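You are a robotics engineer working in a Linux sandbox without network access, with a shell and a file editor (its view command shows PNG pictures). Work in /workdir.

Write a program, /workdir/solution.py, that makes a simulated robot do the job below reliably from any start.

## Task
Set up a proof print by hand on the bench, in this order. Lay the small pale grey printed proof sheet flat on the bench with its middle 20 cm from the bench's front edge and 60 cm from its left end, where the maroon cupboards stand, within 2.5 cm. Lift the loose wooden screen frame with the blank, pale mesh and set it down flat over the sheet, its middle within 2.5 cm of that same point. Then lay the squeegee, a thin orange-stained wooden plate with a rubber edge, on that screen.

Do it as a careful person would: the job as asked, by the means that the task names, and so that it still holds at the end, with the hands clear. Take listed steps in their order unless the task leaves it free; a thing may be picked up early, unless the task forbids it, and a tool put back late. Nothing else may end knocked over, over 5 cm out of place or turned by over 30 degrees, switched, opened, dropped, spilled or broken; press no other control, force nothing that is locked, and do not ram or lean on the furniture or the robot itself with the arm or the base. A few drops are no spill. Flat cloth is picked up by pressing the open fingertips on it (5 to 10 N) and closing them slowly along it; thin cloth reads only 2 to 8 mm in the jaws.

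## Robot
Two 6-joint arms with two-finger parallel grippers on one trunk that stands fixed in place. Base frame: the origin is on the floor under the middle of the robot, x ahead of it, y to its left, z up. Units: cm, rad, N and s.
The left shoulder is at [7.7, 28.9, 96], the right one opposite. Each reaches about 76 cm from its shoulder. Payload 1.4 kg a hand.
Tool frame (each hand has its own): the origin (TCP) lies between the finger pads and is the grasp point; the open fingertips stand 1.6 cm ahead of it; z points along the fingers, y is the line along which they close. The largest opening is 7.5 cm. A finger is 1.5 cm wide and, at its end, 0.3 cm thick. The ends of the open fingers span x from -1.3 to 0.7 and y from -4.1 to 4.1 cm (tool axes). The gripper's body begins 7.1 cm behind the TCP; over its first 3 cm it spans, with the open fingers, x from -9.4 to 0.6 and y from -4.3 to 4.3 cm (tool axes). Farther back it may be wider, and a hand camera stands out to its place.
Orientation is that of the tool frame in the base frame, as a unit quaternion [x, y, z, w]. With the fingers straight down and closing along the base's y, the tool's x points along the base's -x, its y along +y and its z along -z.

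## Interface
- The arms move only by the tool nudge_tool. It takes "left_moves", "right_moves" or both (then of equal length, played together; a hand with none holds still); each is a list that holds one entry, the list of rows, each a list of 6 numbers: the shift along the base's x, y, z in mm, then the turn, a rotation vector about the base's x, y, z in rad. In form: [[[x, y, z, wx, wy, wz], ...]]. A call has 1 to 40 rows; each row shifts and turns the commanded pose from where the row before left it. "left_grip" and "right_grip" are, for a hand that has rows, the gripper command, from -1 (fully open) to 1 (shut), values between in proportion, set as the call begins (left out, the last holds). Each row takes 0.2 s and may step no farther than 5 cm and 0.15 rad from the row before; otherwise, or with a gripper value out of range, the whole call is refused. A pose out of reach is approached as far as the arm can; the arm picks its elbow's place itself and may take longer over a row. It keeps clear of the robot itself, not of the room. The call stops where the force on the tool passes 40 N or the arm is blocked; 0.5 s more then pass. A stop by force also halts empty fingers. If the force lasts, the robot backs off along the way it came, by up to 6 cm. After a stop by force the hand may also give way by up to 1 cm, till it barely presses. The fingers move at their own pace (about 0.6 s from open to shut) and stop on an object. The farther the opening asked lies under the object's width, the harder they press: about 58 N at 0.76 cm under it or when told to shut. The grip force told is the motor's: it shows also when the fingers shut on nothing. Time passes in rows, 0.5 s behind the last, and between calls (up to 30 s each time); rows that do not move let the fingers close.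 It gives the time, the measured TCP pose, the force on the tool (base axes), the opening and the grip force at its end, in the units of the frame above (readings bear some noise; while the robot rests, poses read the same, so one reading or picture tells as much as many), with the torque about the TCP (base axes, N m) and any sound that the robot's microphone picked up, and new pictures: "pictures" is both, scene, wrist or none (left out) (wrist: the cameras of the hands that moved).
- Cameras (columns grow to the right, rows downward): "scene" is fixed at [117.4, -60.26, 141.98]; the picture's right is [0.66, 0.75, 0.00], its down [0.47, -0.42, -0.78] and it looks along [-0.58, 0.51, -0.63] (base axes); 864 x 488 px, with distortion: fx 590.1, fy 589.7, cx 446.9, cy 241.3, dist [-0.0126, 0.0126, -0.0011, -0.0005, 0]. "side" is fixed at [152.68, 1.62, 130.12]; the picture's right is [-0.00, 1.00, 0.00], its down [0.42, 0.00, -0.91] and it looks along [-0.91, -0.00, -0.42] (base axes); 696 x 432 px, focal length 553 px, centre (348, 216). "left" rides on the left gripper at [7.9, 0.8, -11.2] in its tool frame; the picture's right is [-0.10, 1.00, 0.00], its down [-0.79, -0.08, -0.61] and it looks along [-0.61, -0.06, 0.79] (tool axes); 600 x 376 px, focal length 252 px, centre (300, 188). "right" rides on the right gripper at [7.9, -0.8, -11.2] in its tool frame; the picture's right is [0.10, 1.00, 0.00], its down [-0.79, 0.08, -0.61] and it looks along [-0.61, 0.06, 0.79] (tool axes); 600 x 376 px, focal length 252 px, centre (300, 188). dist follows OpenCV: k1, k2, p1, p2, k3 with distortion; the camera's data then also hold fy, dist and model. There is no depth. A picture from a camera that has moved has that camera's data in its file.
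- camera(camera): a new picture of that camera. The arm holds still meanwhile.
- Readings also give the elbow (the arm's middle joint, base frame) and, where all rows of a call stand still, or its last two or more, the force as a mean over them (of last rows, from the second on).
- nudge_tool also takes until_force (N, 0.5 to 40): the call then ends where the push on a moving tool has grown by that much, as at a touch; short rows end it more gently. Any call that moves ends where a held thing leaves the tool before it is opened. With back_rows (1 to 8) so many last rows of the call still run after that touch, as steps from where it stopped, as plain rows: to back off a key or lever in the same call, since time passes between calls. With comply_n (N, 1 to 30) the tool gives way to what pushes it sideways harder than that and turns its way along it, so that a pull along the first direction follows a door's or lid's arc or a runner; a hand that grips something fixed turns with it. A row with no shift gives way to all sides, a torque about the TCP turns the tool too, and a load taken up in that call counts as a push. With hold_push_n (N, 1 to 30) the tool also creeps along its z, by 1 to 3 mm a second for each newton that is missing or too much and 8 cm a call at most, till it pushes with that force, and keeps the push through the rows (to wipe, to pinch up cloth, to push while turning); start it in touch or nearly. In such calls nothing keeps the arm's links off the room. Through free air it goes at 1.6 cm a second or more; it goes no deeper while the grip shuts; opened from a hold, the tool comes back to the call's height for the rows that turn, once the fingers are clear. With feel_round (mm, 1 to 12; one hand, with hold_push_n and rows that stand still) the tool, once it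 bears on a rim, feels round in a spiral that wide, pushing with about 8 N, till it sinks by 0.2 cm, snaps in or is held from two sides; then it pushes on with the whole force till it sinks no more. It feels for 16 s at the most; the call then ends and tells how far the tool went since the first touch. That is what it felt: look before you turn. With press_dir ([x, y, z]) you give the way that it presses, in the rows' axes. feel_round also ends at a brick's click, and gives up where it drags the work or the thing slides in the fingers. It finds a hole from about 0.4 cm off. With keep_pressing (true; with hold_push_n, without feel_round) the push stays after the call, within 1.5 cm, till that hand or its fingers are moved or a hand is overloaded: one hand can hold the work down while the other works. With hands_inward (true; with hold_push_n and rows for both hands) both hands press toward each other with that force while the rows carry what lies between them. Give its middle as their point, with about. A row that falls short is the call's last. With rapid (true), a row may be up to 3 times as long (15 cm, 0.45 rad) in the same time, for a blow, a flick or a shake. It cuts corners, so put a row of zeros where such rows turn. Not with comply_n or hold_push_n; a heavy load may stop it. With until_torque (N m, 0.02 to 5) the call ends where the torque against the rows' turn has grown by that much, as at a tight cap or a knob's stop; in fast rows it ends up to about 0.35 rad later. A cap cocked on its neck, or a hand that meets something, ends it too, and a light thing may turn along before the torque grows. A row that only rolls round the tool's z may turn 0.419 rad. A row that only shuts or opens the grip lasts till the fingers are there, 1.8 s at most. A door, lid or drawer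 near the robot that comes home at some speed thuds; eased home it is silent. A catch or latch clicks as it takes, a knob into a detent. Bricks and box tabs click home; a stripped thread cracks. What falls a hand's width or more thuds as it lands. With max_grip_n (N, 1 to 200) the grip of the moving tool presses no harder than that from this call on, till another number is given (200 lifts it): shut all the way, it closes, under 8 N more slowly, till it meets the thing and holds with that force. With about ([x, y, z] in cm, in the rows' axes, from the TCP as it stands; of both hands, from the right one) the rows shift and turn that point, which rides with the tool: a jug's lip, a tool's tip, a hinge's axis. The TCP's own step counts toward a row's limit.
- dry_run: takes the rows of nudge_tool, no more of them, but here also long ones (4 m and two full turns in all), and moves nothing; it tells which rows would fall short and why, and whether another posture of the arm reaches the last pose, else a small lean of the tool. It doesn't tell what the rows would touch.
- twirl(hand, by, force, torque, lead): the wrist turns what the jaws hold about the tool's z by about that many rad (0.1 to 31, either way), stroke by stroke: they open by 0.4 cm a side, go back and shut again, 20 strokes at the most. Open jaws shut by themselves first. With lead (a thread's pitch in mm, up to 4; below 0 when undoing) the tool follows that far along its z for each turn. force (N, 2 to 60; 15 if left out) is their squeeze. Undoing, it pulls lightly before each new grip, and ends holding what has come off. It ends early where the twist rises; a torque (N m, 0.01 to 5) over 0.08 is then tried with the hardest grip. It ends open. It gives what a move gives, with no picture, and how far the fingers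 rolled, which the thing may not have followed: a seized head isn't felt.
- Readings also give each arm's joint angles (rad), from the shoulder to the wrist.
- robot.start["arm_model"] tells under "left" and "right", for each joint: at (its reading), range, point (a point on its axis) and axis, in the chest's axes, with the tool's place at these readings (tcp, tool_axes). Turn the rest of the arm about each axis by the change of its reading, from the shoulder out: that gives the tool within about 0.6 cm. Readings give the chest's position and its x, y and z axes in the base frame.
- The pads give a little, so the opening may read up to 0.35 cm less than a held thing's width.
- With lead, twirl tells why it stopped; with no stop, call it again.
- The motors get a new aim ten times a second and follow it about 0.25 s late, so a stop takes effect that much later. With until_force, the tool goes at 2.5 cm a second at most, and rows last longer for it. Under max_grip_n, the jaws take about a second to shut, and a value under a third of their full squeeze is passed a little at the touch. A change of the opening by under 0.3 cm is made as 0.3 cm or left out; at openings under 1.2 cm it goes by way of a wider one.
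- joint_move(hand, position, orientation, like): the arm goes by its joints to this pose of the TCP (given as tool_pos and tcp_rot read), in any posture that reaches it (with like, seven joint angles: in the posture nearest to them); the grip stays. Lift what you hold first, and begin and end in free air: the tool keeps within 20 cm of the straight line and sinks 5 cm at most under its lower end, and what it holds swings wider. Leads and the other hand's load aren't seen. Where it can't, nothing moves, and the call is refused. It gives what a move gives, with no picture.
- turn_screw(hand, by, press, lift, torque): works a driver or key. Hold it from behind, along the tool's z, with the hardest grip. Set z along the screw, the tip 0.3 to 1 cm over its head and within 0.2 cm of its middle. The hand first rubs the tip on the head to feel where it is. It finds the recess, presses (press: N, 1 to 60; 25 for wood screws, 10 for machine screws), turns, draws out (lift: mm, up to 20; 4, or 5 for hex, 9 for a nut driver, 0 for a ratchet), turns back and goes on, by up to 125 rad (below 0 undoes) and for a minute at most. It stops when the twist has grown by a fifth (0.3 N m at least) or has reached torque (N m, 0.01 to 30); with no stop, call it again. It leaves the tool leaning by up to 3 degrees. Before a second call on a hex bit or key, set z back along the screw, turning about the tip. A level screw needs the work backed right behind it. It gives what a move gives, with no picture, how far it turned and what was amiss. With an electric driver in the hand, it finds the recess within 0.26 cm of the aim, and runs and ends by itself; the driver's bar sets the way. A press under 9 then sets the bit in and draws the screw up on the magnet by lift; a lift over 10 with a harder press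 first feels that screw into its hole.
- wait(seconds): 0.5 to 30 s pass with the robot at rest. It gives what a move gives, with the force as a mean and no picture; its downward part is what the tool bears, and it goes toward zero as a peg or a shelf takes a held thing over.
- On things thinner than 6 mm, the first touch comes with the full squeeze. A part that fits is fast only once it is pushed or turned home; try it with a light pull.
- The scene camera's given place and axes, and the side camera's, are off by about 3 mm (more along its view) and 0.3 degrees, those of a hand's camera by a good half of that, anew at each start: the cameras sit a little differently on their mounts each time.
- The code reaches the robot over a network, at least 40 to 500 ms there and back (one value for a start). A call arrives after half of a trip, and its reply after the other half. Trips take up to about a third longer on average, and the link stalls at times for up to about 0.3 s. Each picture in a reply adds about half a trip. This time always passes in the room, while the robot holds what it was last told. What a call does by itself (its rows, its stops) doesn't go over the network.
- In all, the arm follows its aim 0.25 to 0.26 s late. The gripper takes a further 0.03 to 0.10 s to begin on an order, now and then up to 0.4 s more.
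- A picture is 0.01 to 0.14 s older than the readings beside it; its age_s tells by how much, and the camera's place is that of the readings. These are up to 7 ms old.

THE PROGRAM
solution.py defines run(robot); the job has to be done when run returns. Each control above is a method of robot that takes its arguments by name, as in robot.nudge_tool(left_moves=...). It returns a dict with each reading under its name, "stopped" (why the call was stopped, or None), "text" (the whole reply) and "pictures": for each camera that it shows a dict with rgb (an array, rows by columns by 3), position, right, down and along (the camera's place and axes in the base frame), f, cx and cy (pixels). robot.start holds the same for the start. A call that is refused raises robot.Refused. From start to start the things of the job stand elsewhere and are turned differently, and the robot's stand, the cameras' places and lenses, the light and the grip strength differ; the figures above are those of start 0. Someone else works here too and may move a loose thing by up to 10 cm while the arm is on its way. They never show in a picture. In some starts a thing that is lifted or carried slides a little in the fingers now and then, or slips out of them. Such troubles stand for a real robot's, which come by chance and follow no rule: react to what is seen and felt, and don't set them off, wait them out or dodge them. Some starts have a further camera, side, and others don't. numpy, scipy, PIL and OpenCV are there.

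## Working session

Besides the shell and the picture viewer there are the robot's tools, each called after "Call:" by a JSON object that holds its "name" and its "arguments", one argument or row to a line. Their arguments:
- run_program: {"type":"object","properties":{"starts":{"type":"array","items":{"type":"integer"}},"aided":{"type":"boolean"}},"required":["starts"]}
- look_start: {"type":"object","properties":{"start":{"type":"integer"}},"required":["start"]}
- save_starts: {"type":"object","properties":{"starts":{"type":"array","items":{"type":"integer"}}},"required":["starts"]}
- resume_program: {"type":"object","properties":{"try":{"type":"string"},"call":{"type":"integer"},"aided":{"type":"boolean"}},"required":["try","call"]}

Start 0 reads:
t: 0.0
left_tool_pos: [31.26, 10.91, 98.84]
left_tcp_rot: [0.002, 1.0, 0.0, -0.006]
left_wrist_force: [-0.2, 0.9, -0.3]
left_ft_torque: [0.03, 0.04, 0.0]
left_gripper_width: 7.5
left_grasp_force: 0.1
left_joint angles: [0.569, 0.323, 0.0, 1.415, 1.414, 1.564, 0.565]
left_elbow: [14.72, 24.4, 121.0]
right_tool_pos: [37.57, -19.09, 95.93]
right_tcp_rot: [-0.001, 1.0, 0.005, 0.001]
right_wrist_force: [0.6, -0.5, -0.2]
right_ft_torque: [0.0, 0.02, 0.02]
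right_gripper_width: 7.5
right_grasp_force: 0.1
right_joint angles: [0.291, 0.4, 0.0, 1.426, 1.312, 1.564, 0.29]
right_elbow: [17.81, -26.5, 120.31]
chest position: [-0.0, -0.0, 96.0]
chest axes: [[1.0, 0.0, 0.0], [0.0, 1.0, 0.0], [0.0, 0.0, 1.0]]
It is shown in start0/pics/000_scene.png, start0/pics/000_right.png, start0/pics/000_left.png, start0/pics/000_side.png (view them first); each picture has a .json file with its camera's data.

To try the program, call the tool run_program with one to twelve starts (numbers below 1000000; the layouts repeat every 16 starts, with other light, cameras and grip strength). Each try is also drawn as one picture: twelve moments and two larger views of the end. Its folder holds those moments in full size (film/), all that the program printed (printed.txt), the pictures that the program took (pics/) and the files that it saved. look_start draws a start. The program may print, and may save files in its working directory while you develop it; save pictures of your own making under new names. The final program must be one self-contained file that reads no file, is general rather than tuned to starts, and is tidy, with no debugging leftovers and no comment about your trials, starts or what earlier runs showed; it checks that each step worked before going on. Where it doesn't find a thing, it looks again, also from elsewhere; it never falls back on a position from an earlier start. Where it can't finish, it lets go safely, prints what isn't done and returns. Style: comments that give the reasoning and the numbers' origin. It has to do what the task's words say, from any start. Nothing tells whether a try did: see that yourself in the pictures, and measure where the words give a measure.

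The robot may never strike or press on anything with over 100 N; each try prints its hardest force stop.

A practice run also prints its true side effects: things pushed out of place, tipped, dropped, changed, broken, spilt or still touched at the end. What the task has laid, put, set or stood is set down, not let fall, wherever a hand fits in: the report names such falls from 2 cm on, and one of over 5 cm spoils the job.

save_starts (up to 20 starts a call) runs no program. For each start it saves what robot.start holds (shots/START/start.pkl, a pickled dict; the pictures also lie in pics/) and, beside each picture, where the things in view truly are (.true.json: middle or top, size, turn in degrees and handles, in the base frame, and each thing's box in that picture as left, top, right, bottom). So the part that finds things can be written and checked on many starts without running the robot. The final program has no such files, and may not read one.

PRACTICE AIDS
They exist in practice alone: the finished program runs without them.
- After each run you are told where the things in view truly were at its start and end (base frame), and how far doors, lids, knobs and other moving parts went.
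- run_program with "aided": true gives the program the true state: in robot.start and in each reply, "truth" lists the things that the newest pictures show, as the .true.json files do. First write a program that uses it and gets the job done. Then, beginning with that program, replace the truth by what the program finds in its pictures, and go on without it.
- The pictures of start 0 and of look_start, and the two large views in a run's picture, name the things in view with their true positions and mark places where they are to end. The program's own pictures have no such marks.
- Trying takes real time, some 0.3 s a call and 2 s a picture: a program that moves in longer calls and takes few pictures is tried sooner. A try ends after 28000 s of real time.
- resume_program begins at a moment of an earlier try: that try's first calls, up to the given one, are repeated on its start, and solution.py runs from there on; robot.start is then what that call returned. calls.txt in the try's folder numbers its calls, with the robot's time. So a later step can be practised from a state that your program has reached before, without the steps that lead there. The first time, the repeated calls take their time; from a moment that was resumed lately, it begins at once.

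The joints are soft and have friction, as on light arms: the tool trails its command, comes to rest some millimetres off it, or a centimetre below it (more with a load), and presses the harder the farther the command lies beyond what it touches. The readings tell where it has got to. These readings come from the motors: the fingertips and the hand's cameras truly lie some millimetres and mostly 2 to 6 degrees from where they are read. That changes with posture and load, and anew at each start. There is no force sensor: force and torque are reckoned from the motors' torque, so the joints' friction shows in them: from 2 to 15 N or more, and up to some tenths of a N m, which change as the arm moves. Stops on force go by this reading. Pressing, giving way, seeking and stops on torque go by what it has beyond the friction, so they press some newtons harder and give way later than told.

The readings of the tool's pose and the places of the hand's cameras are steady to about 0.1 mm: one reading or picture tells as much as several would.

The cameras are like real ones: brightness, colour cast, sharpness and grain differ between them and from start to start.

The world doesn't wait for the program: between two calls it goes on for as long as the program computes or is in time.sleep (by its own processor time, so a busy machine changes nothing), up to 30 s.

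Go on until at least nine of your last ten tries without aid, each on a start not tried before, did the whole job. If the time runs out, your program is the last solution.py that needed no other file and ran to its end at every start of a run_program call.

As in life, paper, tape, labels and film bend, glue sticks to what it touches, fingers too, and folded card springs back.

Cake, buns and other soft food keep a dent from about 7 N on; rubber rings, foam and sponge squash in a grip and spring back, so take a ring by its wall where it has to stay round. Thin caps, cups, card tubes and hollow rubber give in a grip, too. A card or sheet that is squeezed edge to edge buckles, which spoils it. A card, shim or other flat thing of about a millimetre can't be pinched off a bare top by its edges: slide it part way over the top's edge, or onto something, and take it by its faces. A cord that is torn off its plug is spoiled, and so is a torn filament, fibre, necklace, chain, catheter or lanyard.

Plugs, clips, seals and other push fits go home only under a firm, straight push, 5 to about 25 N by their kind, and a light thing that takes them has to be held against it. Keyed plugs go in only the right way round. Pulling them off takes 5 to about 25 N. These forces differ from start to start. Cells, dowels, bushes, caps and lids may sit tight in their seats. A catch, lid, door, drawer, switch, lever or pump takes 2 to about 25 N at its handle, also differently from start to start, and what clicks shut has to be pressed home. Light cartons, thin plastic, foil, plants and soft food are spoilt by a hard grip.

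```bash
cd /workdir; ls -laR . | head -50; cat start0/pics/*.json
```

```text
.:
total 16
drwxr-xr-x  4 agent agent 4096 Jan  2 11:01 .
drwxr-xr-x 22 root  root  4096 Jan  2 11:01 ..
drwxr-xr-x  2 agent agent 4096 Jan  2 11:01 pics
drwxr-xr-x  3 agent agent 4096 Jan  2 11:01 start0

./pics:
total 8
drwxr-xr-x 2 agent agent 4096 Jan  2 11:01 .
drwxr-xr-x 4 agent agent 4096 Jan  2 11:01 ..

./start0:
total 12
drwxr-xr-x 3 agent agent 4096 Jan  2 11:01 .
drwxr-xr-x 4 agent agent 4096 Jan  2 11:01 ..
drwxr-xr-x 2 agent agent 4096 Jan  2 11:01 pics

./start0/pics:
total 1484
drwxr-xr-x 2 agent agent   4096 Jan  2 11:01 .
drwxr-xr-x 3 agent agent   4096 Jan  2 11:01 ..
-rw-r--r-- 1 agent agent    196 Jan  1  1970 000_left.json
-rw-r--r-- 1 agent agent 294600 Jan  1  1970 000_left.png
-rw-r--r-- 1 agent agent    196 Jan  1  1970 000_right.json
-rw-r--r-- 1 agent agent 347246 Jan  1  1970 000_right.png
-rw-r--r-- 1 agent agent    275 Jan  1  1970 000_scene.json
-rw-r--r-- 1 agent agent 508917 Jan  1  1970 000_scene.png
-rw-r--r-- 1 agent agent    193 Jan  1  1970 000_side.json
-rw-r--r-- 1 agent agent 339562 Jan  1  1970 000_side.png
{"position": [23.51, 11.74, 110.36], "right": [0.1021, 0.9948, -0.002], "down": [0.7947, -0.0803, 0.6017], "along": [0.5983, -0.063, -0.7987], "f": 251.8, "cx": 300.0, "cy": 188.0, "age_s": 0.069}{"position": [29.7, -20.03, 107.09], "right": [-0.0978, 0.9952, 0.0066], "down": [0.7861, 0.0732, 0.6137], "along": [0.6102, 0.0653, -0.7895], "f": 251.8, "cx": 300.0, "cy": 188.0, "age_s": 0.073}{"position": [117.4, -60.26, 141.98], "right": [0.661, 0.7504, 0.0], "down": [0.4738, -0.4173, -0.7755], "along": [-0.5819, 0.5126, -0.6313], "f": 590.1, "cx": 446.9, "cy": 241.3, "fy": 589.7, "dist": [-0.0126, 0.0126, -0.0011, -0.0005, 0], "model": "radial", "age_s":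 0.098}{"position": [152.68, 1.62, 130.12], "right": [-0.0034, 1.0, 0.0], "down": [0.4197, 0.0014, -0.9077], "along": [-0.9077, -0.0031, -0.4197], "f": 553.0, "cx": 348.0, "cy": 216.0, "age_s": 0.074}
```

View /workdir/start0/pics/000_scene.png

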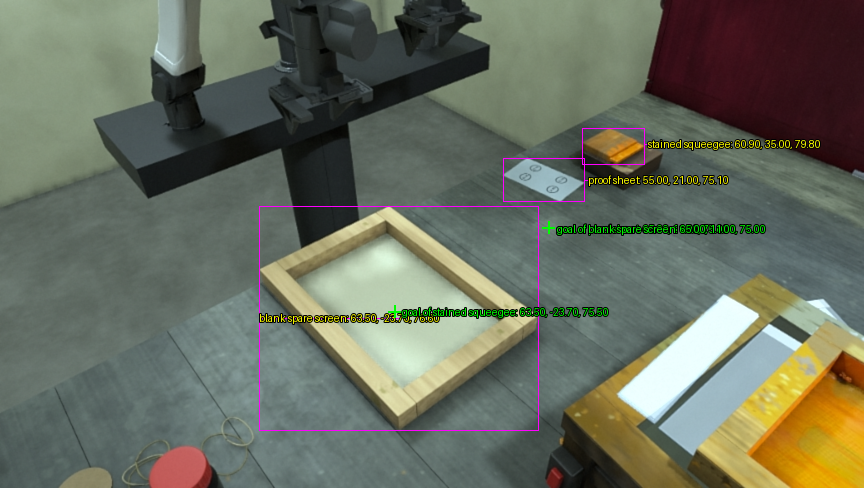

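View /workdir/start0/pics/000_side.png

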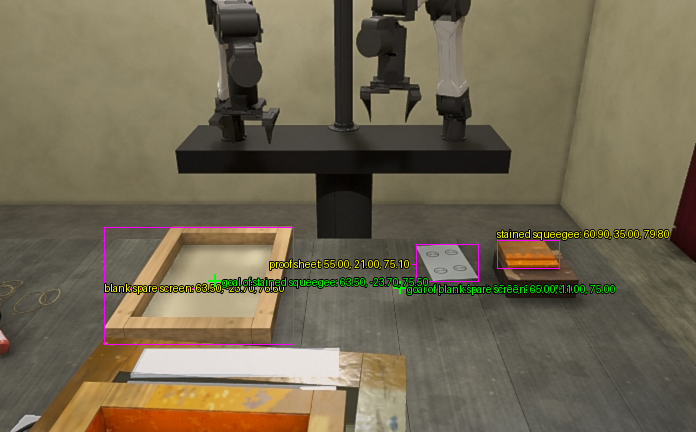

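View /workdir/start0/pics/000_left.png

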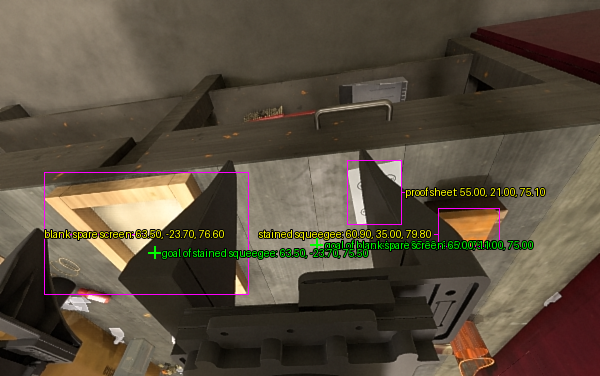

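View /workdir/start0/pics/000_right.png

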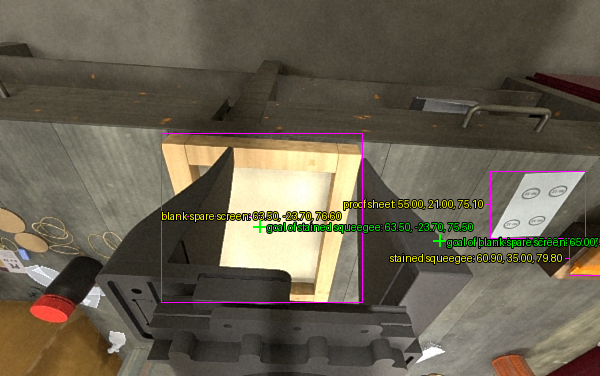

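Call:
{"name": "save_starts", "arguments": {
  "starts": [0,1,2,3,4,5,6,7,8,9,10,11,12,13,14,15]
}}

```text
shots/0: start.pkl, pics/000_scene.true.json, pics/000_right.true.json, pics/000_left.true.json, pics/000_side.true.json
shots/1: start.pkl, pics/000_scene.true.json, pics/000_right.true.json, pics/000_left.true.json, pics/000_side.true.json
shots/2: start.pkl, pics/000_scene.true.json, pics/000_right.true.json, pics/000_left.true.json, pics/000_side.true.json
shots/3: start.pkl, pics/000_scene.true.json, pics/000_right.true.json, pics/000_left.true.json, pics/000_side.true.json
shots/4: start.pkl, pics/000_scene.true.json, pics/000_right.true.json, pics/000_left.true.json, pics/000_side.true.json
shots/5: start.pkl, pics/000_scene.true.json, pics/000_right.true.json, pics/000_left.true.json, pics/000_side.true.json
shots/6: start.pkl, pics/000_scene.true.json, pics/000_right.true.json, pics/000_left.true.json, pics/000_side.true.json
shots/7: start.pkl, pics/000_scene.true.json, pics/000_right.true.json, pics/000_left.true.json, pics/000_side.true.json
shots/8: start.pkl, pics/000_scene.true.json, pics/000_right.true.json, pics/000_left.true.json, pics/000_side.true.json
shots/9: start.pkl, pics/000_scene.true.json, pics/000_right.true.json, pics/000_left.true.json, pics/000_side.true.json
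shots/10: start.pkl, pics/000_scene.true.json, pics/000_right.true.json, pics/000_left.true.json, pics/000_side.true.json
shots/11: start.pkl, pics/000_scene.true.json, pics/000_right.true.json, pics/000_left.true.json, pics/000_side.true.json
shots/12: start.pkl, pics/000_scene.true.json, pics/000_right.true.json, pics/000_left.true.json, pics/000_side.true.json
shots/13: start.pkl, pics/000_scene.true.json, pics/000_right.true.json, pics/000_left.true.json, pics/000_side.true.json
shots/14: start.pkl, pics/000_scene.true.json, pics/000_right.true.json, pics/000_left.true.json, pics/000_side.true.json
shots/15: start.pkl, pics/000_scene.true.json, pics/000_right.true.json, pics/000_left.true.json, pics/000_side.true.json
```

```bash
cd /workdir; nproc; free -g; python3 -c "import cv2,scipy,numpy,sys;print(cv2.__version__,scipy.__version__,numpy.__version__,sys.version)"; pip list 2>/dev/null | head -50
```

```text
2
               total        used        free      shared  buff/cache   available
Mem:               3           0           3           0           0           3
Swap:              0           0           0
4.12.0 1.16.1 2.3.5 3.13.15 (main, Aug  5 2026, 12:25:43) [GCC 15.3.0]
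```

```bash
cd /workdir; ls -R shots/0; cat shots/0/pics/000_scene.true.json; echo; cat shots/0/pics/000_left.true.json; python3 -c "
import pickle,numpy as np
d=pickle.load(open('shots/0/start.pkl','rb'))
for k,v in d.items():
    if k=='pictures':
        for c,p in v.items(): print(c,{a:(b.shape if a=='rgb' else b) for a,b in p.items()})
    else: print(k,repr(v))
"
```

```text
shots/0:
pics
start.pkl

shots/0/pics:
000_left.json
000_left.png
000_left.true.json
000_right.json
000_right.png
000_right.true.json
000_scene.json
000_scene.png
000_scene.true.json
000_side.json
000_side.png
000_side.true.json
{"time_s": 0.0, "things": [{"name": "proof sheet", "centre": [55.0, 21.0, 75.1], "corners": [[62.5, 17.5, 75.0], [61.4, 26.2, 75.0], [47.5, 24.5, 75.0], [48.6, 15.8, 75.0]], "top_z": 75.1, "own_corners": [[47.5, 24.5, 75.0], [48.6, 15.8, 75.0], [62.5, 17.5, 75.0], [61.4, 26.2, 75.0]], "lies_open": 1.0, "box": [503, 158, 584, 201]}, {"name": "front bench strip", "top": [57.5, 7.0, 75.0], "size": [110.0, 25.0], "yaw": -90.0}, {"name": "blank spare screen", "centre": [63.5, -23.7, 76.6], "size": [36.2, 26.0, 3.2], "yaw": 0.0, "tilt": 0, "foot_top_z": [75.0, 78.2], "box": [259, 206, 538, 430]}, {"name": "stained squeegee", "centre": [60.9, 35.0, 79.8], "size": [9.2, 8.9, 1.7], "yaw": -90.0, "tilt": 0, "foot_top_z": [79.0, 80.7], "box": [582, 128, 644, 164]}]}
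{"time_s": 0.0, "things": [{"name": "proof sheet", "centre": [55.0, 21.0, 75.1], "corners": [[62.5, 17.5, 75.0], [61.4, 26.2, 75.0], [47.5, 24.5, 75.0], [48.6, 15.8, 75.0]], "top_z": 75.1, "own_corners": [[47.5, 24.5, 75.0], [48.6, 15.8, 75.0], [62.5, 17.5, 75.0], [61.4, 26.2, 75.0]], "lies_open": 1.0, "box": [347, 160, 401, 224]}, {"name": "front bench strip", "top": [57.5, 7.0, 75.0], "size": [110.0, 25.0], "yaw": -90.0}, {"name": "blank spare screen", "centre": [63.5, -23.7, 76.6], "size": [36.2, 26.0, 3.2], "yaw": 0.0, "tilt": 0, "foot_top_z": [75.0, 78.2], "box": [44, 172, 248, 294]}, {"name": "stained squeegee", "centre": [60.9, 35.0, 79.8], "size": [9.2, 8.9, 1.7], "yaw": -90.0, "tilt": 0, "foot_top_z": [79.0, 80.7], "box": [438, 208, 499, 246]}]}stopped None
text 't: 0.0\nleft_tool_pos: [31.26, 10.91, 98.84]\nleft_tcp_rot: [0.002, 1.0, 0.0, -0.006]\nleft_wrist_force: [-0.2, 0.9, -0.3]\nleft_ft_torque: [0.03, 0.04, 0.0]\nleft_gripper_width: 7.5\nleft_grasp_force: 0.1\nleft_joint angles: [0.569, 0.323, 0.0, 1.415, 1.414, 1.564, 0.565]\nleft_elbow: [14.72, 24.4, 121.0]\nright_tool_pos: [37.57, -19.09, 95.93]\nright_tcp_rot: [-0.001, 1.0, 0.005, 0.001]\nright_wrist_force: [0.6, -0.5, -0.2]\nright_ft_torque: [0.0, 0.02, 0.02]\nright_gripper_width: 7.5\nright_grasp_force: 0.1\nright_joint angles: [0.291, 0.4, 0.0, 1.426, 1.312, 1.564, 0.29]\nright_elbow: [17.81, -26.5, 120.31]\nchest position: [-0.0, -0.0, 96.0]\nchest axes: [[1.0, 0.0, 0.0], [0.0, 1.0, 0.0], [0.0, 0.0, 1.0]]'
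t 0.0
left_tool_pos [31.26, 10.91, 98.84]
left_tcp_rot [0.002, 1.0, 0.0, -0.006]
left_wrist_force [-0.2, 0.9, -0.3]
left_ft_torque [0.03, 0.04, 0.0]
left_gripper_width 7.5
left_grasp_force 0.1
left_joint angles [0.569, 0.323, 0.0, 1.415, 1.414, 1.564, 0.565]
left_elbow [14.72, 24.4, 121.0]
right_tool_pos [37.57, -19.09, 95.93]
right_tcp_rot [-0.001, 1.0, 0.005, 0.001]
right_wrist_force [0.6, -0.5, -0.2]
right_ft_torque [0.0, 0.02, 0.02]
right_gripper_width 7.5
right_grasp_force 0.1
right_joint angles [0.291, 0.4, 0.0, 1.426, 1.312, 1.564, 0.29]
right_elbow [17.81, -26.5, 120.31]
chest position [-0.0, -0.0, 96.0]
chest axes [[1.0, 0.0, 0.0], [0.0, 1.0, 0.0], [0.0, 0.0, 1.0]]
scene {'position': array([117.4 , -60.26, 141.98]), 'right': array([0.661 , 0.7504, 0.    ]), 'down': array([ 0.4738, -0.4173, -0.7755]), 'along': array([-0.5819,  0.5126, -0.6313]), 'f': 590.1, 'cx': 446.9, 'cy': 241.3, 'fy': 589.7, 'dist': array([-0.0126,  0.0126, -0.0011, -0.0005,  0.    ]), 'model': 'radial', 'age_s': 0.098, 'rgb': (488, 864, 3)}
right {'position': array([ 29.7 , -20.03, 107.09]), 'right': array([-0.0978,  0.9952,  0.0066]), 'down': array([0.7861, 0.0732, 0.6137]), 'along': array([ 0.6102,  0.0653, -0.7895]), 'f': 251.8, 'cx': 300.0, 'cy': 188.0, 'age_s': 0.073, 'rgb': (376, 600, 3)}
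left {'position': array([ 23.51,  11.74, 110.36]), 'right': array([ 0.1021,  0.9948, -0.002 ]), 'down': array([ 0.7947, -0.0803,  0.6017]), 'along': array([ 0.5983, -0.063 , -0.7987]), 'f': 251.8, 'cx': 300.0, 'cy': 188.0, 'age_s': 0.069, 'rgb': (376, 600, 3)}
side {'position': array([152.68,   1.62, 130.12]), 'right': array([-0.0034,  1.    ,  0.    ]), 'down': array([ 0.4197,  0.0014, -0.9077]), 'along': array([-0.9077, -0.0031, -0.4197]), 'f': 553.0, 'cx': 348.0, 'cy': 216.0, 'age_s': 0.074, 'rgb': (432, 696, 3)}
arm_model {'left': {'at': [0.5695, 0.32306, 0.0, 1.41599, 1.41354, 1.56451, 0.56601], 'range': [[-2.58309, 3.01942], [-1.53589, 2.05949], [0.0, 0.0], [0.03491, 3.05433], [-1.53589, 1.53589], [0.03491, 3.10669], [-2.05949, 2.05949]], 'point': [[6.0, 30.0, -4.09], [7.68, 28.92, 0.0], [7.68, 28.92, 0.0], [14.74, 24.4, 25.03], [35.93, 10.83, 26.85], [39.19, 8.75, 19.4], [35.82, 10.88, 15.92]], 'axis': [[0.0, 0.0, -1.0], [0.5392, 0.8422, 0.0], [0.0, 0.0, 0.0], [0.5392, 0.8422, 0.0], [0.5392, 0.8422, 0.0], [0.8421, -0.5392, -0.011], [0.0126, -0.0007, 0.9999]], 'slides': [False, False, False, False, False, False, False], 'tcp': [31.25, 10.91, 2.87], 'tool_axes': [[-0.9999, 0.0035, 0.0126], [0.0035, 1.0, 0.0006], [-0.0126, 0.0007, -0.9999]]}, 'right': {'at': [0.2913, 0.39951, 0.0, 1.42593, 1.31179, 1.56329, 0.28972], 'range': [[-2.58309, 3.01942], [-1.53589, 2.05949], [0.0, 0.0], [0.03491, 3.05433], [-1.53589, 1.53589], [0.03491, 3.10669], [-2.05949, 2.05949]], 'point': [[6.0, -30.0, -4.09], [7.92, -29.42, 0.0], [7.92, -29.42, 0.0], [17.75, -26.48, 24.32], [41.91, -19.23, 23.95], [45.73, -18.09, 16.57], [41.95, -19.2, 13.02]], 'axis': [[0.0, 0.0, 1.0], [-0.2871, 0.9579, 0.0], [0.0, 0.0, 0.0], [-0.2871, 0.9579, 0.0], [-0.2871, 0.9579, 0.0], [-0.9579, -0.2871, -0.0042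], [0.0019, 0.0084, -1.0]], 'slides': [False, False, False, False, False, False, False], 'tcp': [37.57, -19.09, -0.08], 'tool_axes': [[-1.0, -0.0015, -0.0019], [-0.0015, 1.0, 0.0083], [0.0019, 0.0084, -1.0]]}}
```

```bash
cd /workdir; python3 -c "
import pickle,numpy as np,json,glob,cv2
for s in range(16):
    d=pickle.load(open(f'shots/{s}/start.pkl','rb'))
    print('==',s,list(d['pictures']), d['left_tool_pos'],d['right_tool_pos'],d['chest position'], d['chest axes'][0])
    p=d['pictures']['scene']; print('  scene',p['position'],p['along'],p['f'],p['rgb'].shape, p.get('dist'))
    if 'side' in d['pictures']:
        p=d['pictures']['side']; print('  side',p['position'],p['along'],p['f'],p['rgb'].shape, p.get('dist'))
    p=d['pictures']['left']; print('  left',p['f'],p['rgb'].shape, p.get('dist'))
    seen={}
    for f in glob.glob(f'shots/{s}/pics/*.true.json'):
        for t in json.load(open(f))['things']:
            seen[t['name']]=t
    for n,t in sorted(seen.items()):
        print('   ',{k:v for k,v in t.items() if k not in('box','own_corners','lies_open')})
ims=[cv2.resize(cv2.imread(f'shots/{s}/pics/000_scene.png'),(864,488)) for s in range(16)]
for k in range(4):
    cv2.imwrite(f'pics/m{k}.png',np.vstack([np.hstack(ims[4*k:4*k+2]),np.hstack(ims[4*k+2:4*k+4])]))
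"
```

```text
== 0 ['scene', 'right', 'left', 'side'] [31.26, 10.91, 98.84] [37.57, -19.09, 95.93] [-0.0, -0.0, 96.0] [1.0, 0.0, 0.0]
  scene [117.4  -60.26 141.98] [-0.5819  0.5126 -0.6313] 590.1 (488, 864, 3) [-0.0126  0.0126 -0.0011 -0.0005  0.    ]
  side [152.68   1.62 130.12] [-0.9077 -0.0031 -0.4197] 553.0 (432, 696, 3) None
  left 251.8 (376, 600, 3) None
    {'name': 'blank spare screen', 'centre': [63.5, -23.7, 76.6], 'size': [36.2, 26.0, 3.2], 'yaw': 0.0, 'tilt': 0, 'foot_top_z': [75.0, 78.2]}
    {'name': 'front bench strip', 'top': [57.5, 7.0, 75.0], 'size': [110.0, 25.0], 'yaw': -90.0}
    {'name': 'proof sheet', 'centre': [55.0, 21.0, 75.1], 'corners': [[62.5, 17.5, 75.0], [61.4, 26.2, 75.0], [47.5, 24.5, 75.0], [48.6, 15.8, 75.0]], 'top_z': 75.1}
    {'name': 'stained squeegee', 'centre': [60.9, 35.0, 79.8], 'size': [9.2, 8.9, 1.7], 'yaw': -90.0, 'tilt': 0, 'foot_top_z': [79.0, 80.7]}
== 1 ['scene', 'right', 'left', 'side'] [29.93, 14.97, 101.46] [32.85, -6.33, 93.91] [0.0, -0.02, 96.0] [1.0, -0.0002, 0.0]
  scene [135.77  22.43 149.38] [-0.8162 -0.0819 -0.5719] 657.0 (488, 864, 3) [-0.0126  0.0126 -0.0011 -0.0005  0.    ]
  side [ -3.87 102.43 120.88] [ 0.4988 -0.7613 -0.4142] 517.9 (432, 696, 3) None
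  left 251.8 (376, 600, 3) None
    {'name': 'blank spare screen', 'centre': [54.2, -7.8, 76.6], 'size': [36.2, 26.0, 3.2], 'yaw': 0.0, 'tilt': 0, 'foot_top_z': [75.0, 78.2]}
    {'name': 'front bench strip', 'top': [52.5, 17.0, 75.0], 'size': [110.0, 25.0], 'yaw': -90.0}
    {'name': 'proof sheet', 'centre': [50.0, 31.0, 75.1], 'corners': [[57.5, 27.5, 75.0], [56.4, 36.2, 75.0], [42.5, 34.5, 75.0], [43.6, 25.8, 75.0]], 'top_z': 75.1}
    {'name': 'stained squeegee', 'centre': [55.9, 45.0, 79.8], 'size': [9.2, 8.9, 1.7], 'yaw': -90.0, 'tilt': 0, 'foot_top_z': [79.0, 80.7]}
== 2 ['scene', 'right', 'left', 'side'] [31.98, 22.79, 100.67] [31.86, -9.52, 93.88] [-0.0, 0.02, 96.0] [1.0, 0.0, 0.0]
  scene [121.82  36.92 165.  ] [-0.6713 -0.1843 -0.7179] 657.0 (488, 864, 3) [-0.0126  0.0126 -0.0011 -0.0005  0.    ]
  side [143.77 -21.7  118.29] [-0.908   0.261  -0.3278] 593.5 (432, 696, 3) None
  left 251.8 (376, 600, 3) None
    {'name': 'blank spare screen', 'centre': [60.3, 3.4, 76.6], 'size': [36.2, 26.0, 3.2], 'yaw': 0.0, 'tilt': 0, 'foot_top_z': [75.0, 78.2]}
    {'name': 'front bench strip', 'top': [52.5, 17.0, 75.0], 'size': [110.0, 25.0], 'yaw': -90.0}
    {'name': 'proof sheet', 'centre': [50.0, 31.0, 75.1], 'corners': [[57.5, 27.5, 75.0], [56.4, 36.2, 75.0], [42.5, 34.5, 75.0], [43.6, 25.8, 75.0]], 'top_z': 75.1}
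    {'name': 'stained squeegee', 'centre': [55.9, 45.0, 79.8], 'size': [9.2, 8.9, 1.7], 'yaw': -90.0, 'tilt': 0, 'foot_top_z': [79.0, 80.7]}
    {'name': 'wooden offcut', 'centre': [58.0, 46.0, 77.0], 'size': [12.5, 11.0, 4.0], 'yaw': -90.0, 'tilt': 0, 'foot_top_z': [75.0, 79.0]}
== 3 ['scene', 'right', 'left', 'side'] [25.65, 8.93, 101.29] [30.53, -13.43, 101.49] [-0.01, -0.01, 95.99] [1.0, 0.0, 0.0]
  scene [132.75 -19.74 146.48] [-0.7638  0.2082 -0.6109] 657.0 (488, 864, 3) [-0.0126  0.0126 -0.0011 -0.0005  0.    ]
  side [  -6.83 -110.38  125.97] [ 0.4901  0.8131 -0.3143] 593.5 (432, 696, 3) None
  left 251.8 (376, 600, 3) None
    {'name': 'blank spare screen', 'centre': [55.8, -25.1, 76.6], 'size': [36.2, 26.0, 3.2], 'yaw': 0.0, 'tilt': 0, 'foot_top_z': [75.0, 78.2]}
    {'name': 'front bench strip', 'top': [52.5, 12.0, 75.0], 'size': [110.0, 25.0], 'yaw': -90.0}
    {'name': 'proof sheet', 'centre': [50.0, 26.0, 75.1], 'corners': [[57.5, 22.5, 75.0], [56.4, 31.2, 75.0], [42.5, 29.5, 75.0], [43.6, 20.8, 75.0]], 'top_z': 75.1}
    {'name': 'stained squeegee', 'centre': [55.9, 40.0, 79.8], 'size': [9.2, 8.9, 1.7], 'yaw': -90.0, 'tilt': 0, 'foot_top_z': [79.0, 80.7]}
== 4 ['scene', 'right', 'left', 'side'] [30.55, 13.55, 96.82] [36.29, -15.32, 93.89] [0.0, 0.0, 96.01] [1.0, -0.0002, 0.0]
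  scene [126.94  56.03 149.49] [-0.7464 -0.3459 -0.5685] 657.0 (488, 864, 3) [-0.0126  0.0126 -0.0011 -0.0005  0.    ]
  side [119.53 -51.42 127.56] [-0.702   0.5176 -0.4892] 593.5 (432, 696, 3) None
  left 251.8 (376, 600, 3) None
    {'name': 'blank spare screen', 'centre': [60.3, -11.6, 76.6], 'size': [36.2, 26.0, 3.2], 'yaw': 0.0, 'tilt': 0, 'foot_top_z': [75.0, 78.2]}
    {'name': 'front bench strip', 'top': [47.5, 17.0, 75.0], 'size': [110.0, 25.0], 'yaw': -90.0}
    {'name': 'proof sheet', 'centre': [45.0, 31.0, 75.1], 'corners': [[52.5, 27.5, 75.0], [51.4, 36.2, 75.0], [37.5, 34.5, 75.0], [38.6, 25.8, 75.0]], 'top_z': 75.1}
    {'name': 'rubber band', 'centre': [55.0, -51.9, 75.2], 'corners': [[57.7, -52.0, 75.1], [53.7, -49.8, 75.2], [52.6, -51.7, 75.1], [56.5, -53.7, 75.1]], 'top_z': 75.4}
    {'name': 'stained squeegee', 'centre': [50.9, 45.0, 79.8], 'size': [9.2, 8.9, 1.7], 'yaw': -90.0, 'tilt': 0, 'foot_top_z': [79.0, 80.7]}
    {'name': 'wooden offcut', 'centre': [53.0, 46.0, 77.0], 'size': [12.5, 11.0, 4.0], 'yaw': -90.0, 'tilt': 0, 'foot_top_z': [75.0, 79.0]}
== 5 ['scene', 'right', 'left', 'side'] [32.2, 9.03, 94.14] [29.83, -14.8, 101.19] [-0.0, 0.0, 96.02] [1.0, -0.0002, 0.0]
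  scene [142.52  -2.37 141.06] [-0.8561  0.0306 -0.5159] 657.0 (488, 864, 3) [-0.0126  0.0126 -0.0011 -0.0005  0.    ]
  side [-11.19 -71.24 118.22] [ 0.6766  0.6508 -0.3446] 593.5 (432, 696, 3) None
  left 251.8 (376, 600, 3) None
    {'name': 'blank spare screen', 'centre': [55.6, -26.2, 76.6], 'size': [36.2, 26.0, 3.2], 'yaw': 0.0, 'tilt': 0, 'foot_top_z': [75.0, 78.2]}
    {'name': 'front bench strip', 'top': [52.5, 7.0, 75.0], 'size': [110.0, 25.0], 'yaw': -90.0}
    {'name': 'left bench drawer', 'centre': [57.5, 18.5, 59.6], 'handles': [[37.6, 18.5, 63.0]], 'moves': 'slides', 'axis': [-1.0, 0.0, 0.0], 'now': 0.0, 'shut_open': [0.0, 32.0]}
    {'name': 'proof sheet', 'centre': [50.0, 21.0, 75.1], 'corners': [[57.5, 17.5, 75.0], [56.4, 26.2, 75.0], [42.5, 24.5, 75.0], [43.6, 15.8, 75.0]], 'top_z': 75.1}
    {'name': 'stained squeegee', 'centre': [55.9, 35.0, 79.8], 'size': [9.2, 8.9, 1.7], 'yaw': -90.0, 'tilt': 0, 'foot_top_z': [79.0, 80.7]}
    {'name': 'wooden offcut', 'centre': [58.0, 36.0, 77.0], 'size': [12.5, 11.0, 4.0], 'yaw': -90.0, 'tilt': 0, 'foot_top_z': [75.0, 79.0]}
== 6 ['scene', 'right', 'left', 'side'] [35.2, 18.12, 93.88] [35.65, -16.96, 93.9] [-0.01, 0.02, 96.0] [1.0, -0.0002, 0.0]
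  scene [104.18 -54.73 157.3 ] [-0.4991  0.4411 -0.7459] 608.7 (488, 864, 3) [-0.0126  0.0126 -0.0011 -0.0005  0.    ]
  side [ 43.11 -94.47 115.74] [ 0.1204  0.9141 -0.3871] 550.6 (432, 696, 3) None
  left 251.8 (376, 600, 3) None
    {'name': 'blank spare screen', 'centre': [58.4, -11.0, 76.6], 'size': [36.2, 26.0, 3.2], 'yaw': 0.0, 'tilt': 0, 'foot_top_z': [75.0, 78.2]}
    {'name': 'front bench strip', 'top': [47.5, 7.0, 75.0], 'size': [110.0, 25.0], 'yaw': -90.0}
    {'name': 'left bench drawer', 'centre': [52.5, 18.5, 59.6], 'handles': [[32.6, 18.5, 63.0]], 'moves': 'slides', 'axis': [-1.0, 0.0, 0.0], 'now': 0.0, 'shut_open': [0.0, 32.0]}
    {'name': 'proof sheet', 'centre': [45.0, 21.0, 75.1], 'corners': [[52.5, 17.5, 75.0], [51.4, 26.2, 75.0], [37.5, 24.5, 75.0], [38.6, 15.8, 75.0]], 'top_z': 75.1}
    {'name': 'stained squeegee', 'centre': [50.9, 35.0, 79.8], 'size': [9.2, 8.9, 1.7], 'yaw': -90.0, 'tilt': 0, 'foot_top_z': [79.0, 80.7]}
    {'name': 'wooden offcut', 'centre': [53.0, 36.0, 77.0], 'size': [12.5, 11.0, 4.0], 'yaw': -90.0, 'tilt': 0, 'foot_top_z': [75.0, 79.0]}
== 7 ['scene', 'right', 'left', 'side'] [36.45, 14.88, 93.91] [36.81, -14.32, 93.84] [-0.01, -0.0, 96.01] [1.0, -0.0002, 0.0]
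  scene [140.76 -64.72 157.13] [-0.6717  0.4737 -0.5696] 657.0 (488, 864, 3) [-0.0126  0.0126 -0.0011 -0.0005  0.    ]
  side [142.52  -2.18 125.01] [-0.9292  0.063  -0.364 ] 552.3 (432, 696, 3) None
  left 251.8 (376, 600, 3) None
    {'name': 'blank spare screen', 'centre': [47.9, -16.9, 76.6], 'size': [36.2, 26.0, 3.2], 'yaw': 0.0, 'tilt': 0, 'foot_top_z': [75.0, 78.2]}
    {'name': 'front bench strip', 'top': [47.5, 12.0, 75.0], 'size': [110.0, 25.0], 'yaw': -90.0}
    {'name': 'left bench drawer', 'centre': [52.5, 23.5, 59.6], 'handles': [[32.6, 23.5, 63.0]], 'moves': 'slides', 'axis': [-1.0, 0.0, 0.0], 'now': 0.0, 'shut_open': [0.0, 32.0]}
    {'name': 'proof sheet', 'centre': [45.0, 26.0, 75.1], 'corners': [[52.5, 22.5, 75.0], [51.4, 31.2, 75.0], [37.5, 29.5, 75.0], [38.6, 20.8, 75.0]], 'top_z': 75.1}
    {'name': 'rubber band', 'centre': [58.2, -47.5, 75.2], 'corners': [[60.5, -47.8, 75.3], [60.6, -46.4, 75.2], [55.6, -47.1, 75.1], [56.2, -48.4, 75.2]], 'top_z': 75.3}
    {'name': 'stained squeegee', 'centre': [50.9, 40.0, 79.8], 'size': [9.2, 8.9, 1.7], 'yaw': -90.0, 'tilt': 0, 'foot_top_z': [79.0, 80.7]}
    {'name': 'wooden offcut', 'centre': [53.0, 41.0, 77.0], 'size': [12.5, 11.0, 4.0], 'yaw': -90.0, 'tilt': 0, 'foot_top_z': [75.0, 79.0]}
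== 8 ['scene', 'right', 'left', 'side'] [36.89, 13.96, 93.95] [33.66, -20.78, 93.87] [-0.0, -0.01, 95.99] [1.0, 0.0, 0.0]
  scene [ 75.24 -56.91 166.81] [-0.2676  0.4631 -0.845 ] 475.5 (488, 864, 3) [-0.0126  0.0126 -0.0011 -0.0005  0.    ]
  side [ 48.78 -89.03 116.29] [ 0.0926  0.9116 -0.4004] 548.0 (432, 696, 3) None
  left 251.8 (376, 600, 3) None
    {'name': 'blank spare screen', 'centre': [58.7, -24.2, 76.6], 'size': [36.2, 26.0, 3.2], 'yaw': 0.0, 'tilt': 0, 'foot_top_z': [75.0, 78.2]}
    {'name': 'front bench strip', 'top': [52.5, 12.0, 75.0], 'size': [110.0, 25.0], 'yaw': -90.0}
    {'name': 'left bench drawer', 'centre': [57.5, 23.5, 59.6], 'handles': [[37.6, 23.5, 63.0]], 'moves': 'slides', 'axis': [-1.0, 0.0, 0.0], 'now': 0.0, 'shut_open': [0.0, 32.0]}
    {'name': 'proof sheet', 'centre': [50.0, 26.0, 75.1], 'corners': [[57.5, 22.5, 75.0], [56.4, 31.2, 75.0], [42.5, 29.5, 75.0], [43.6, 20.8, 75.0]], 'top_z': 75.1}
    {'name': 'rubber band', 'centre': [63.2, -47.4, 75.2], 'corners': [[65.5, -47.8, 75.3], [65.6, -46.4, 75.2], [60.6, -47.1, 75.1], [61.2, -48.4, 75.2]], 'top_z': 75.3}
    {'name': 'stained squeegee', 'centre': [55.9, 40.0, 79.8], 'size': [9.2, 8.9, 1.7], 'yaw': -90.0, 'tilt': 0, 'foot_top_z': [79.0, 80.7]}
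    {'name': 'wooden offcut', 'centre': [58.0, 41.0, 77.0], 'size': [12.5, 11.0, 4.0], 'yaw': -90.0, 'tilt': 0, 'foot_top_z': [75.0, 79.0]}
== 9 ['scene', 'right', 'left', 'side'] [25.73, 9.38, 100.08] [25.97, -8.49, 101.14] [-0.01, 0.0, 96.01] [1.0, 0.0, 0.0]
  scene [105.04  47.93 172.43] [-0.5558 -0.3195 -0.7675] 657.0 (488, 864, 3) [-0.0126  0.0126 -0.0011 -0.0005  0.    ]
  side [178.64 -27.47 127.63] [-0.9255  0.225  -0.3047] 593.5 (432, 696, 3) None
  left 251.8 (376, 600, 3) None
    {'name': 'blank spare screen', 'centre': [56.5, -12.8, 76.6], 'size': [36.2, 26.0, 3.2], 'yaw': 0.0, 'tilt': 0, 'foot_top_z': [75.0, 78.2]}
    {'name': 'front bench strip', 'top': [52.5, 12.0, 75.0], 'size': [110.0, 25.0], 'yaw': -90.0}
    {'name': 'proof sheet', 'centre': [50.0, 26.0, 75.1], 'corners': [[57.5, 22.5, 75.0], [56.4, 31.2, 75.0], [42.5, 29.5, 75.0], [43.6, 20.8, 75.0]], 'top_z': 75.1}
    {'name': 'stained squeegee', 'centre': [55.9, 40.0, 79.8], 'size': [9.2, 8.9, 1.7], 'yaw': -90.0, 'tilt': 0, 'foot_top_z': [79.0, 80.7]}
== 10 ['scene', 'right', 'left', 'side'] [31.22, 11.91, 98.0] [33.36, -21.25, 93.82] [-0.01, -0.01, 96.01] [1.0, -0.0002, 0.0]
  scene [137.6   28.12 144.76] [-0.8375 -0.1736 -0.5181] 657.0 (488, 864, 3) [-0.0126  0.0126 -0.0011 -0.0005  0.    ]
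  side [136.81 -39.41 116.01] [-0.8728  0.3643 -0.3248] 593.5 (432, 696, 3) None
  left 251.8 (376, 600, 3) None
    {'name': 'blank spare screen', 'centre': [54.0, -25.0, 76.6], 'size': [36.2, 26.0, 3.2], 'yaw': 0.0, 'tilt': 0, 'foot_top_z': [75.0, 78.2]}
    {'name': 'front bench strip', 'top': [47.5, 12.0, 75.0], 'size': [110.0, 25.0], 'yaw': -90.0}
    {'name': 'proof sheet', 'centre': [45.0, 26.0, 75.1], 'corners': [[52.5, 22.5, 75.0], [51.4, 31.2, 75.0], [37.5, 29.5, 75.0], [38.6, 20.8, 75.0]], 'top_z': 75.1}
    {'name': 'rubber band', 'centre': [59.9, -50.1, 75.1], 'corners': [[62.4, -48.3, 75.1], [57.4, -48.7, 75.1], [56.9, -51.5, 75.1], [62.1, -51.7, 75.1]], 'top_z': 75.1}
    {'name': 'stained squeegee', 'centre': [50.9, 40.0, 79.8], 'size': [9.2, 8.9, 1.7], 'yaw': -90.0, 'tilt': 0, 'foot_top_z': [79.0, 80.7]}
    {'name': 'wooden offcut', 'centre': [53.0, 41.0, 77.0], 'size': [12.5, 11.0, 4.0], 'yaw': -90.0, 'tilt': 0, 'foot_top_z': [75.0, 79.0]}
== 11 ['scene', 'right', 'left', 'side'] [34.15, 19.69, 93.85] [26.46, -6.89, 100.2] [-0.01, -0.01, 96.01] [1.0, -0.0002, 0.0]
  scene [133.23  41.4  146.97] [-0.7972 -0.2541 -0.5476] 657.0 (488, 864, 3) [-0.0126  0.0126 -0.0011 -0.0005  0.    ]
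  side [115.96 -57.5  132.64] [-0.6633  0.528  -0.5303] 593.5 (432, 696, 3) None
  left 251.8 (376, 600, 3) None
    {'name': 'blank spare screen', 'centre': [60.3, -4.1, 76.6], 'size': [36.2, 26.0, 3.2], 'yaw': 0.0, 'tilt': 0, 'foot_top_z': [75.0, 78.2]}
    {'name': 'front bench strip', 'top': [47.5, 12.0, 75.0], 'size': [110.0, 25.0], 'yaw': -90.0}
    {'name': 'left bench drawer', 'centre': [52.5, 23.5, 59.6], 'handles': [[32.6, 23.5, 63.0]], 'moves': 'slides', 'axis': [-1.0, 0.0, 0.0], 'now': 0.0, 'shut_open': [0.0, 32.0]}
    {'name': 'proof sheet', 'centre': [45.0, 26.0, 75.1], 'corners': [[52.5, 22.5, 75.0], [51.4, 31.2, 75.0], [37.5, 29.5, 75.0], [38.6, 20.8, 75.0]], 'top_z': 75.1}
    {'name': 'stained squeegee', 'centre': [50.9, 40.0, 79.8], 'size': [9.2, 8.9, 1.7], 'yaw': -90.0, 'tilt': 0, 'foot_top_z': [79.0, 80.7]}
    {'name': 'wooden offcut', 'centre': [53.0, 41.0, 77.0], 'size': [12.5, 11.0, 4.0], 'yaw': -90.0, 'tilt': 0, 'foot_top_z': [75.0, 79.0]}
== 12 ['scene', 'right', 'left', 'side'] [31.15, 11.96, 96.02] [30.73, -12.84, 96.26] [-0.0, 0.0, 96.02] [1.0, -0.0002, 0.0]
  scene [ 12.15  93.3  151.97] [ 0.2638 -0.6528 -0.7101] 411.5 (488, 864, 3) [-0.0126  0.0126 -0.0011 -0.0005  0.    ]
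  side [148.17  32.38 115.55] [-0.9705 -0.0835 -0.2262] 593.5 (432, 696, 3) None
  left 251.8 (376, 600, 3) None
    {'name': 'blank spare screen', 'centre': [56.7, -15.9, 76.6], 'size': [36.2, 26.0, 3.2], 'yaw': 0.0, 'tilt': 0, 'foot_top_z': [75.0, 78.2]}
    {'name': 'front bench strip', 'top': [47.5, 17.0, 75.0], 'size': [110.0, 25.0], 'yaw': -90.0}
    {'name': 'left bench drawer', 'centre': [52.5, 28.5, 59.6], 'handles': [[32.6, 28.5, 63.0]], 'moves': 'slides', 'axis': [-1.0, 0.0, 0.0], 'now': 0.0, 'shut_open': [0.0, 32.0]}
    {'name': 'proof sheet', 'centre': [45.0, 31.0, 75.1], 'corners': [[52.5, 27.5, 75.0], [51.4, 36.2, 75.0], [37.5, 34.5, 75.0], [38.6, 25.8, 75.0]], 'top_z': 75.1}
    {'name': 'rubber band', 'centre': [58.2, -42.5, 75.2], 'corners': [[60.5, -42.8, 75.3], [60.6, -41.4, 75.2], [55.6, -42.1, 75.1], [56.2, -43.4, 75.2]], 'top_z': 75.3}
    {'name': 'stained squeegee', 'centre': [50.9, 45.0, 79.8], 'size': [9.2, 8.9, 1.7], 'yaw': -90.0, 'tilt': 0, 'foot_top_z': [79.0, 80.7]}
    {'name': 'wooden offcut', 'centre': [53.0, 46.0, 77.0], 'size': [12.5, 11.0, 4.0], 'yaw': -90.0, 'tilt': 0, 'foot_top_z': [75.0, 79.0]}
== 13 ['scene', 'right', 'left', 'side'] [38.9, 25.1, 93.83] [26.85, -6.53, 99.92] [0.0, 0.01, 96.0] [1.0, -0.0002, 0.0]
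  scene [135.97  30.03 145.82] [-0.8159 -0.1336 -0.5625] 657.0 (488, 864, 3) [-0.0126  0.0126 -0.0011 -0.0005  0.    ]
  side [ 77.26 -75.15 129.86] [-0.2655  0.787  -0.5569] 484.4 (432, 696, 3) None
  left 251.8 (376, 600, 3) None
    {'name': 'blank spare screen', 'centre': [59.9, -1.5, 76.6], 'size': [36.2, 26.0, 3.2], 'yaw': 0.0, 'tilt': 0, 'foot_top_z': [75.0, 78.2]}
    {'name': 'front bench strip', 'top': [47.5, 17.0, 75.0], 'size': [110.0, 25.0], 'yaw': -90.0}
    {'name': 'left bench drawer', 'centre': [52.5, 28.5, 59.6], 'handles': [[32.6, 28.5, 63.0]], 'moves': 'slides', 'axis': [-1.0, 0.0, 0.0], 'now': 0.0, 'shut_open': [0.0, 32.0]}
    {'name': 'proof sheet', 'centre': [45.0, 31.0, 75.1], 'corners': [[52.5, 27.5, 75.0], [51.4, 36.2, 75.0], [37.5, 34.5, 75.0], [38.6, 25.8, 75.0]], 'top_z': 75.1}
    {'name': 'stained squeegee', 'centre': [50.9, 45.0, 79.8], 'size': [9.2, 8.9, 1.7], 'yaw': -90.0, 'tilt': 0, 'foot_top_z': [79.0, 80.7]}
    {'name': 'wooden offcut', 'centre': [53.0, 46.0, 77.0], 'size': [12.5, 11.0, 4.0], 'yaw': -90.0, 'tilt': 0, 'foot_top_z': [75.0, 79.0]}
== 14 ['scene', 'right', 'left', 'side'] [35.46, 17.04, 93.72] [30.1, -14.56, 97.22] [-0.02, 0.0, 95.99] [1.0, 0.0, 0.0]
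  scene [125.85  53.69 153.2 ] [-0.7306 -0.3701 -0.5738] 657.0 (488, 864, 3) [-0.0126  0.0126 -0.0011 -0.0005  0.    ]
  side [ -7.68  95.41 113.1 ] [ 0.5441 -0.7544 -0.3671] 566.6 (432, 696, 3) None
  left 251.8 (376, 600, 3) None
    {'name': 'blank spare screen', 'centre': [60.9, -17.6, 76.6], 'size': [36.2, 26.0, 3.2], 'yaw': 0.0, 'tilt': 0, 'foot_top_z': [75.0, 78.2]}
    {'name': 'front bench strip', 'top': [47.5, 12.0, 75.0], 'size': [110.0, 25.0], 'yaw': -90.0}
    {'name': 'left bench drawer', 'centre': [52.5, 23.5, 59.6], 'handles': [[32.6, 23.5, 63.0]], 'moves': 'slides', 'axis': [-1.0, 0.0, 0.0], 'now': 0.0, 'shut_open': [0.0, 32.0]}
    {'name': 'proof sheet', 'centre': [45.0, 26.0, 75.1], 'corners': [[52.5, 22.5, 75.0], [51.4, 31.2, 75.0], [37.5, 29.5, 75.0], [38.6, 20.8, 75.0]], 'top_z': 75.1}
    {'name': 'stained squeegee', 'centre': [50.9, 40.0, 79.8], 'size': [9.2, 8.9, 1.7], 'yaw': -90.0, 'tilt': 0, 'foot_top_z': [79.0, 80.7]}
    {'name': 'wooden offcut', 'centre': [53.0, 41.0, 77.0], 'size': [12.5, 11.0, 4.0], 'yaw': -90.0, 'tilt': 0, 'foot_top_z': [75.0, 79.0]}
== 15 ['scene', 'right', 'left', 'side'] [31.32, 11.33, 96.18] [35.64, -16.96, 93.9] [0.02, -0.01, 95.99] [1.0, -0.0002, 0.0]
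  scene [142.9   14.84 148.66] [-0.8215 -0.0946 -0.5624] 657.0 (488, 864, 3) [-0.0126  0.0126 -0.0011 -0.0005  0.    ]
  side [ 87.53 -84.76 130.15] [-0.3881  0.7406 -0.5485] 507.3 (432, 696, 3) None
  left 251.8 (376, 600, 3) None
    {'name': 'blank spare screen', 'centre': [62.0, -26.1, 76.6], 'size': [36.2, 26.0, 3.2], 'yaw': 0.0, 'tilt': 0, 'foot_top_z': [75.0, 78.2]}
    {'name': 'front bench strip', 'top': [52.5, 7.0, 75.0], 'size': [110.0, 25.0], 'yaw': -90.0}
    {'name': 'proof sheet', 'centre': [50.0, 21.0, 75.1], 'corners': [[57.5, 17.5, 75.0], [56.4, 26.2, 75.0], [42.5, 24.5, 75.0], [43.6, 15.8, 75.0]], 'top_z': 75.1}
    {'name': 'stained squeegee', 'centre': [55.9, 35.0, 79.8], 'size': [9.2, 8.9, 1.7], 'yaw': -90.0, 'tilt': 0, 'foot_top_z': [79.0, 80.7]}
    {'name': 'wooden offcut', 'centre': [58.0, 36.0, 77.0], 'size': [12.5, 11.0, 4.0], 'yaw': -90.0, 'tilt': 0, 'foot_top_z': [75.0, 79.0]}
```

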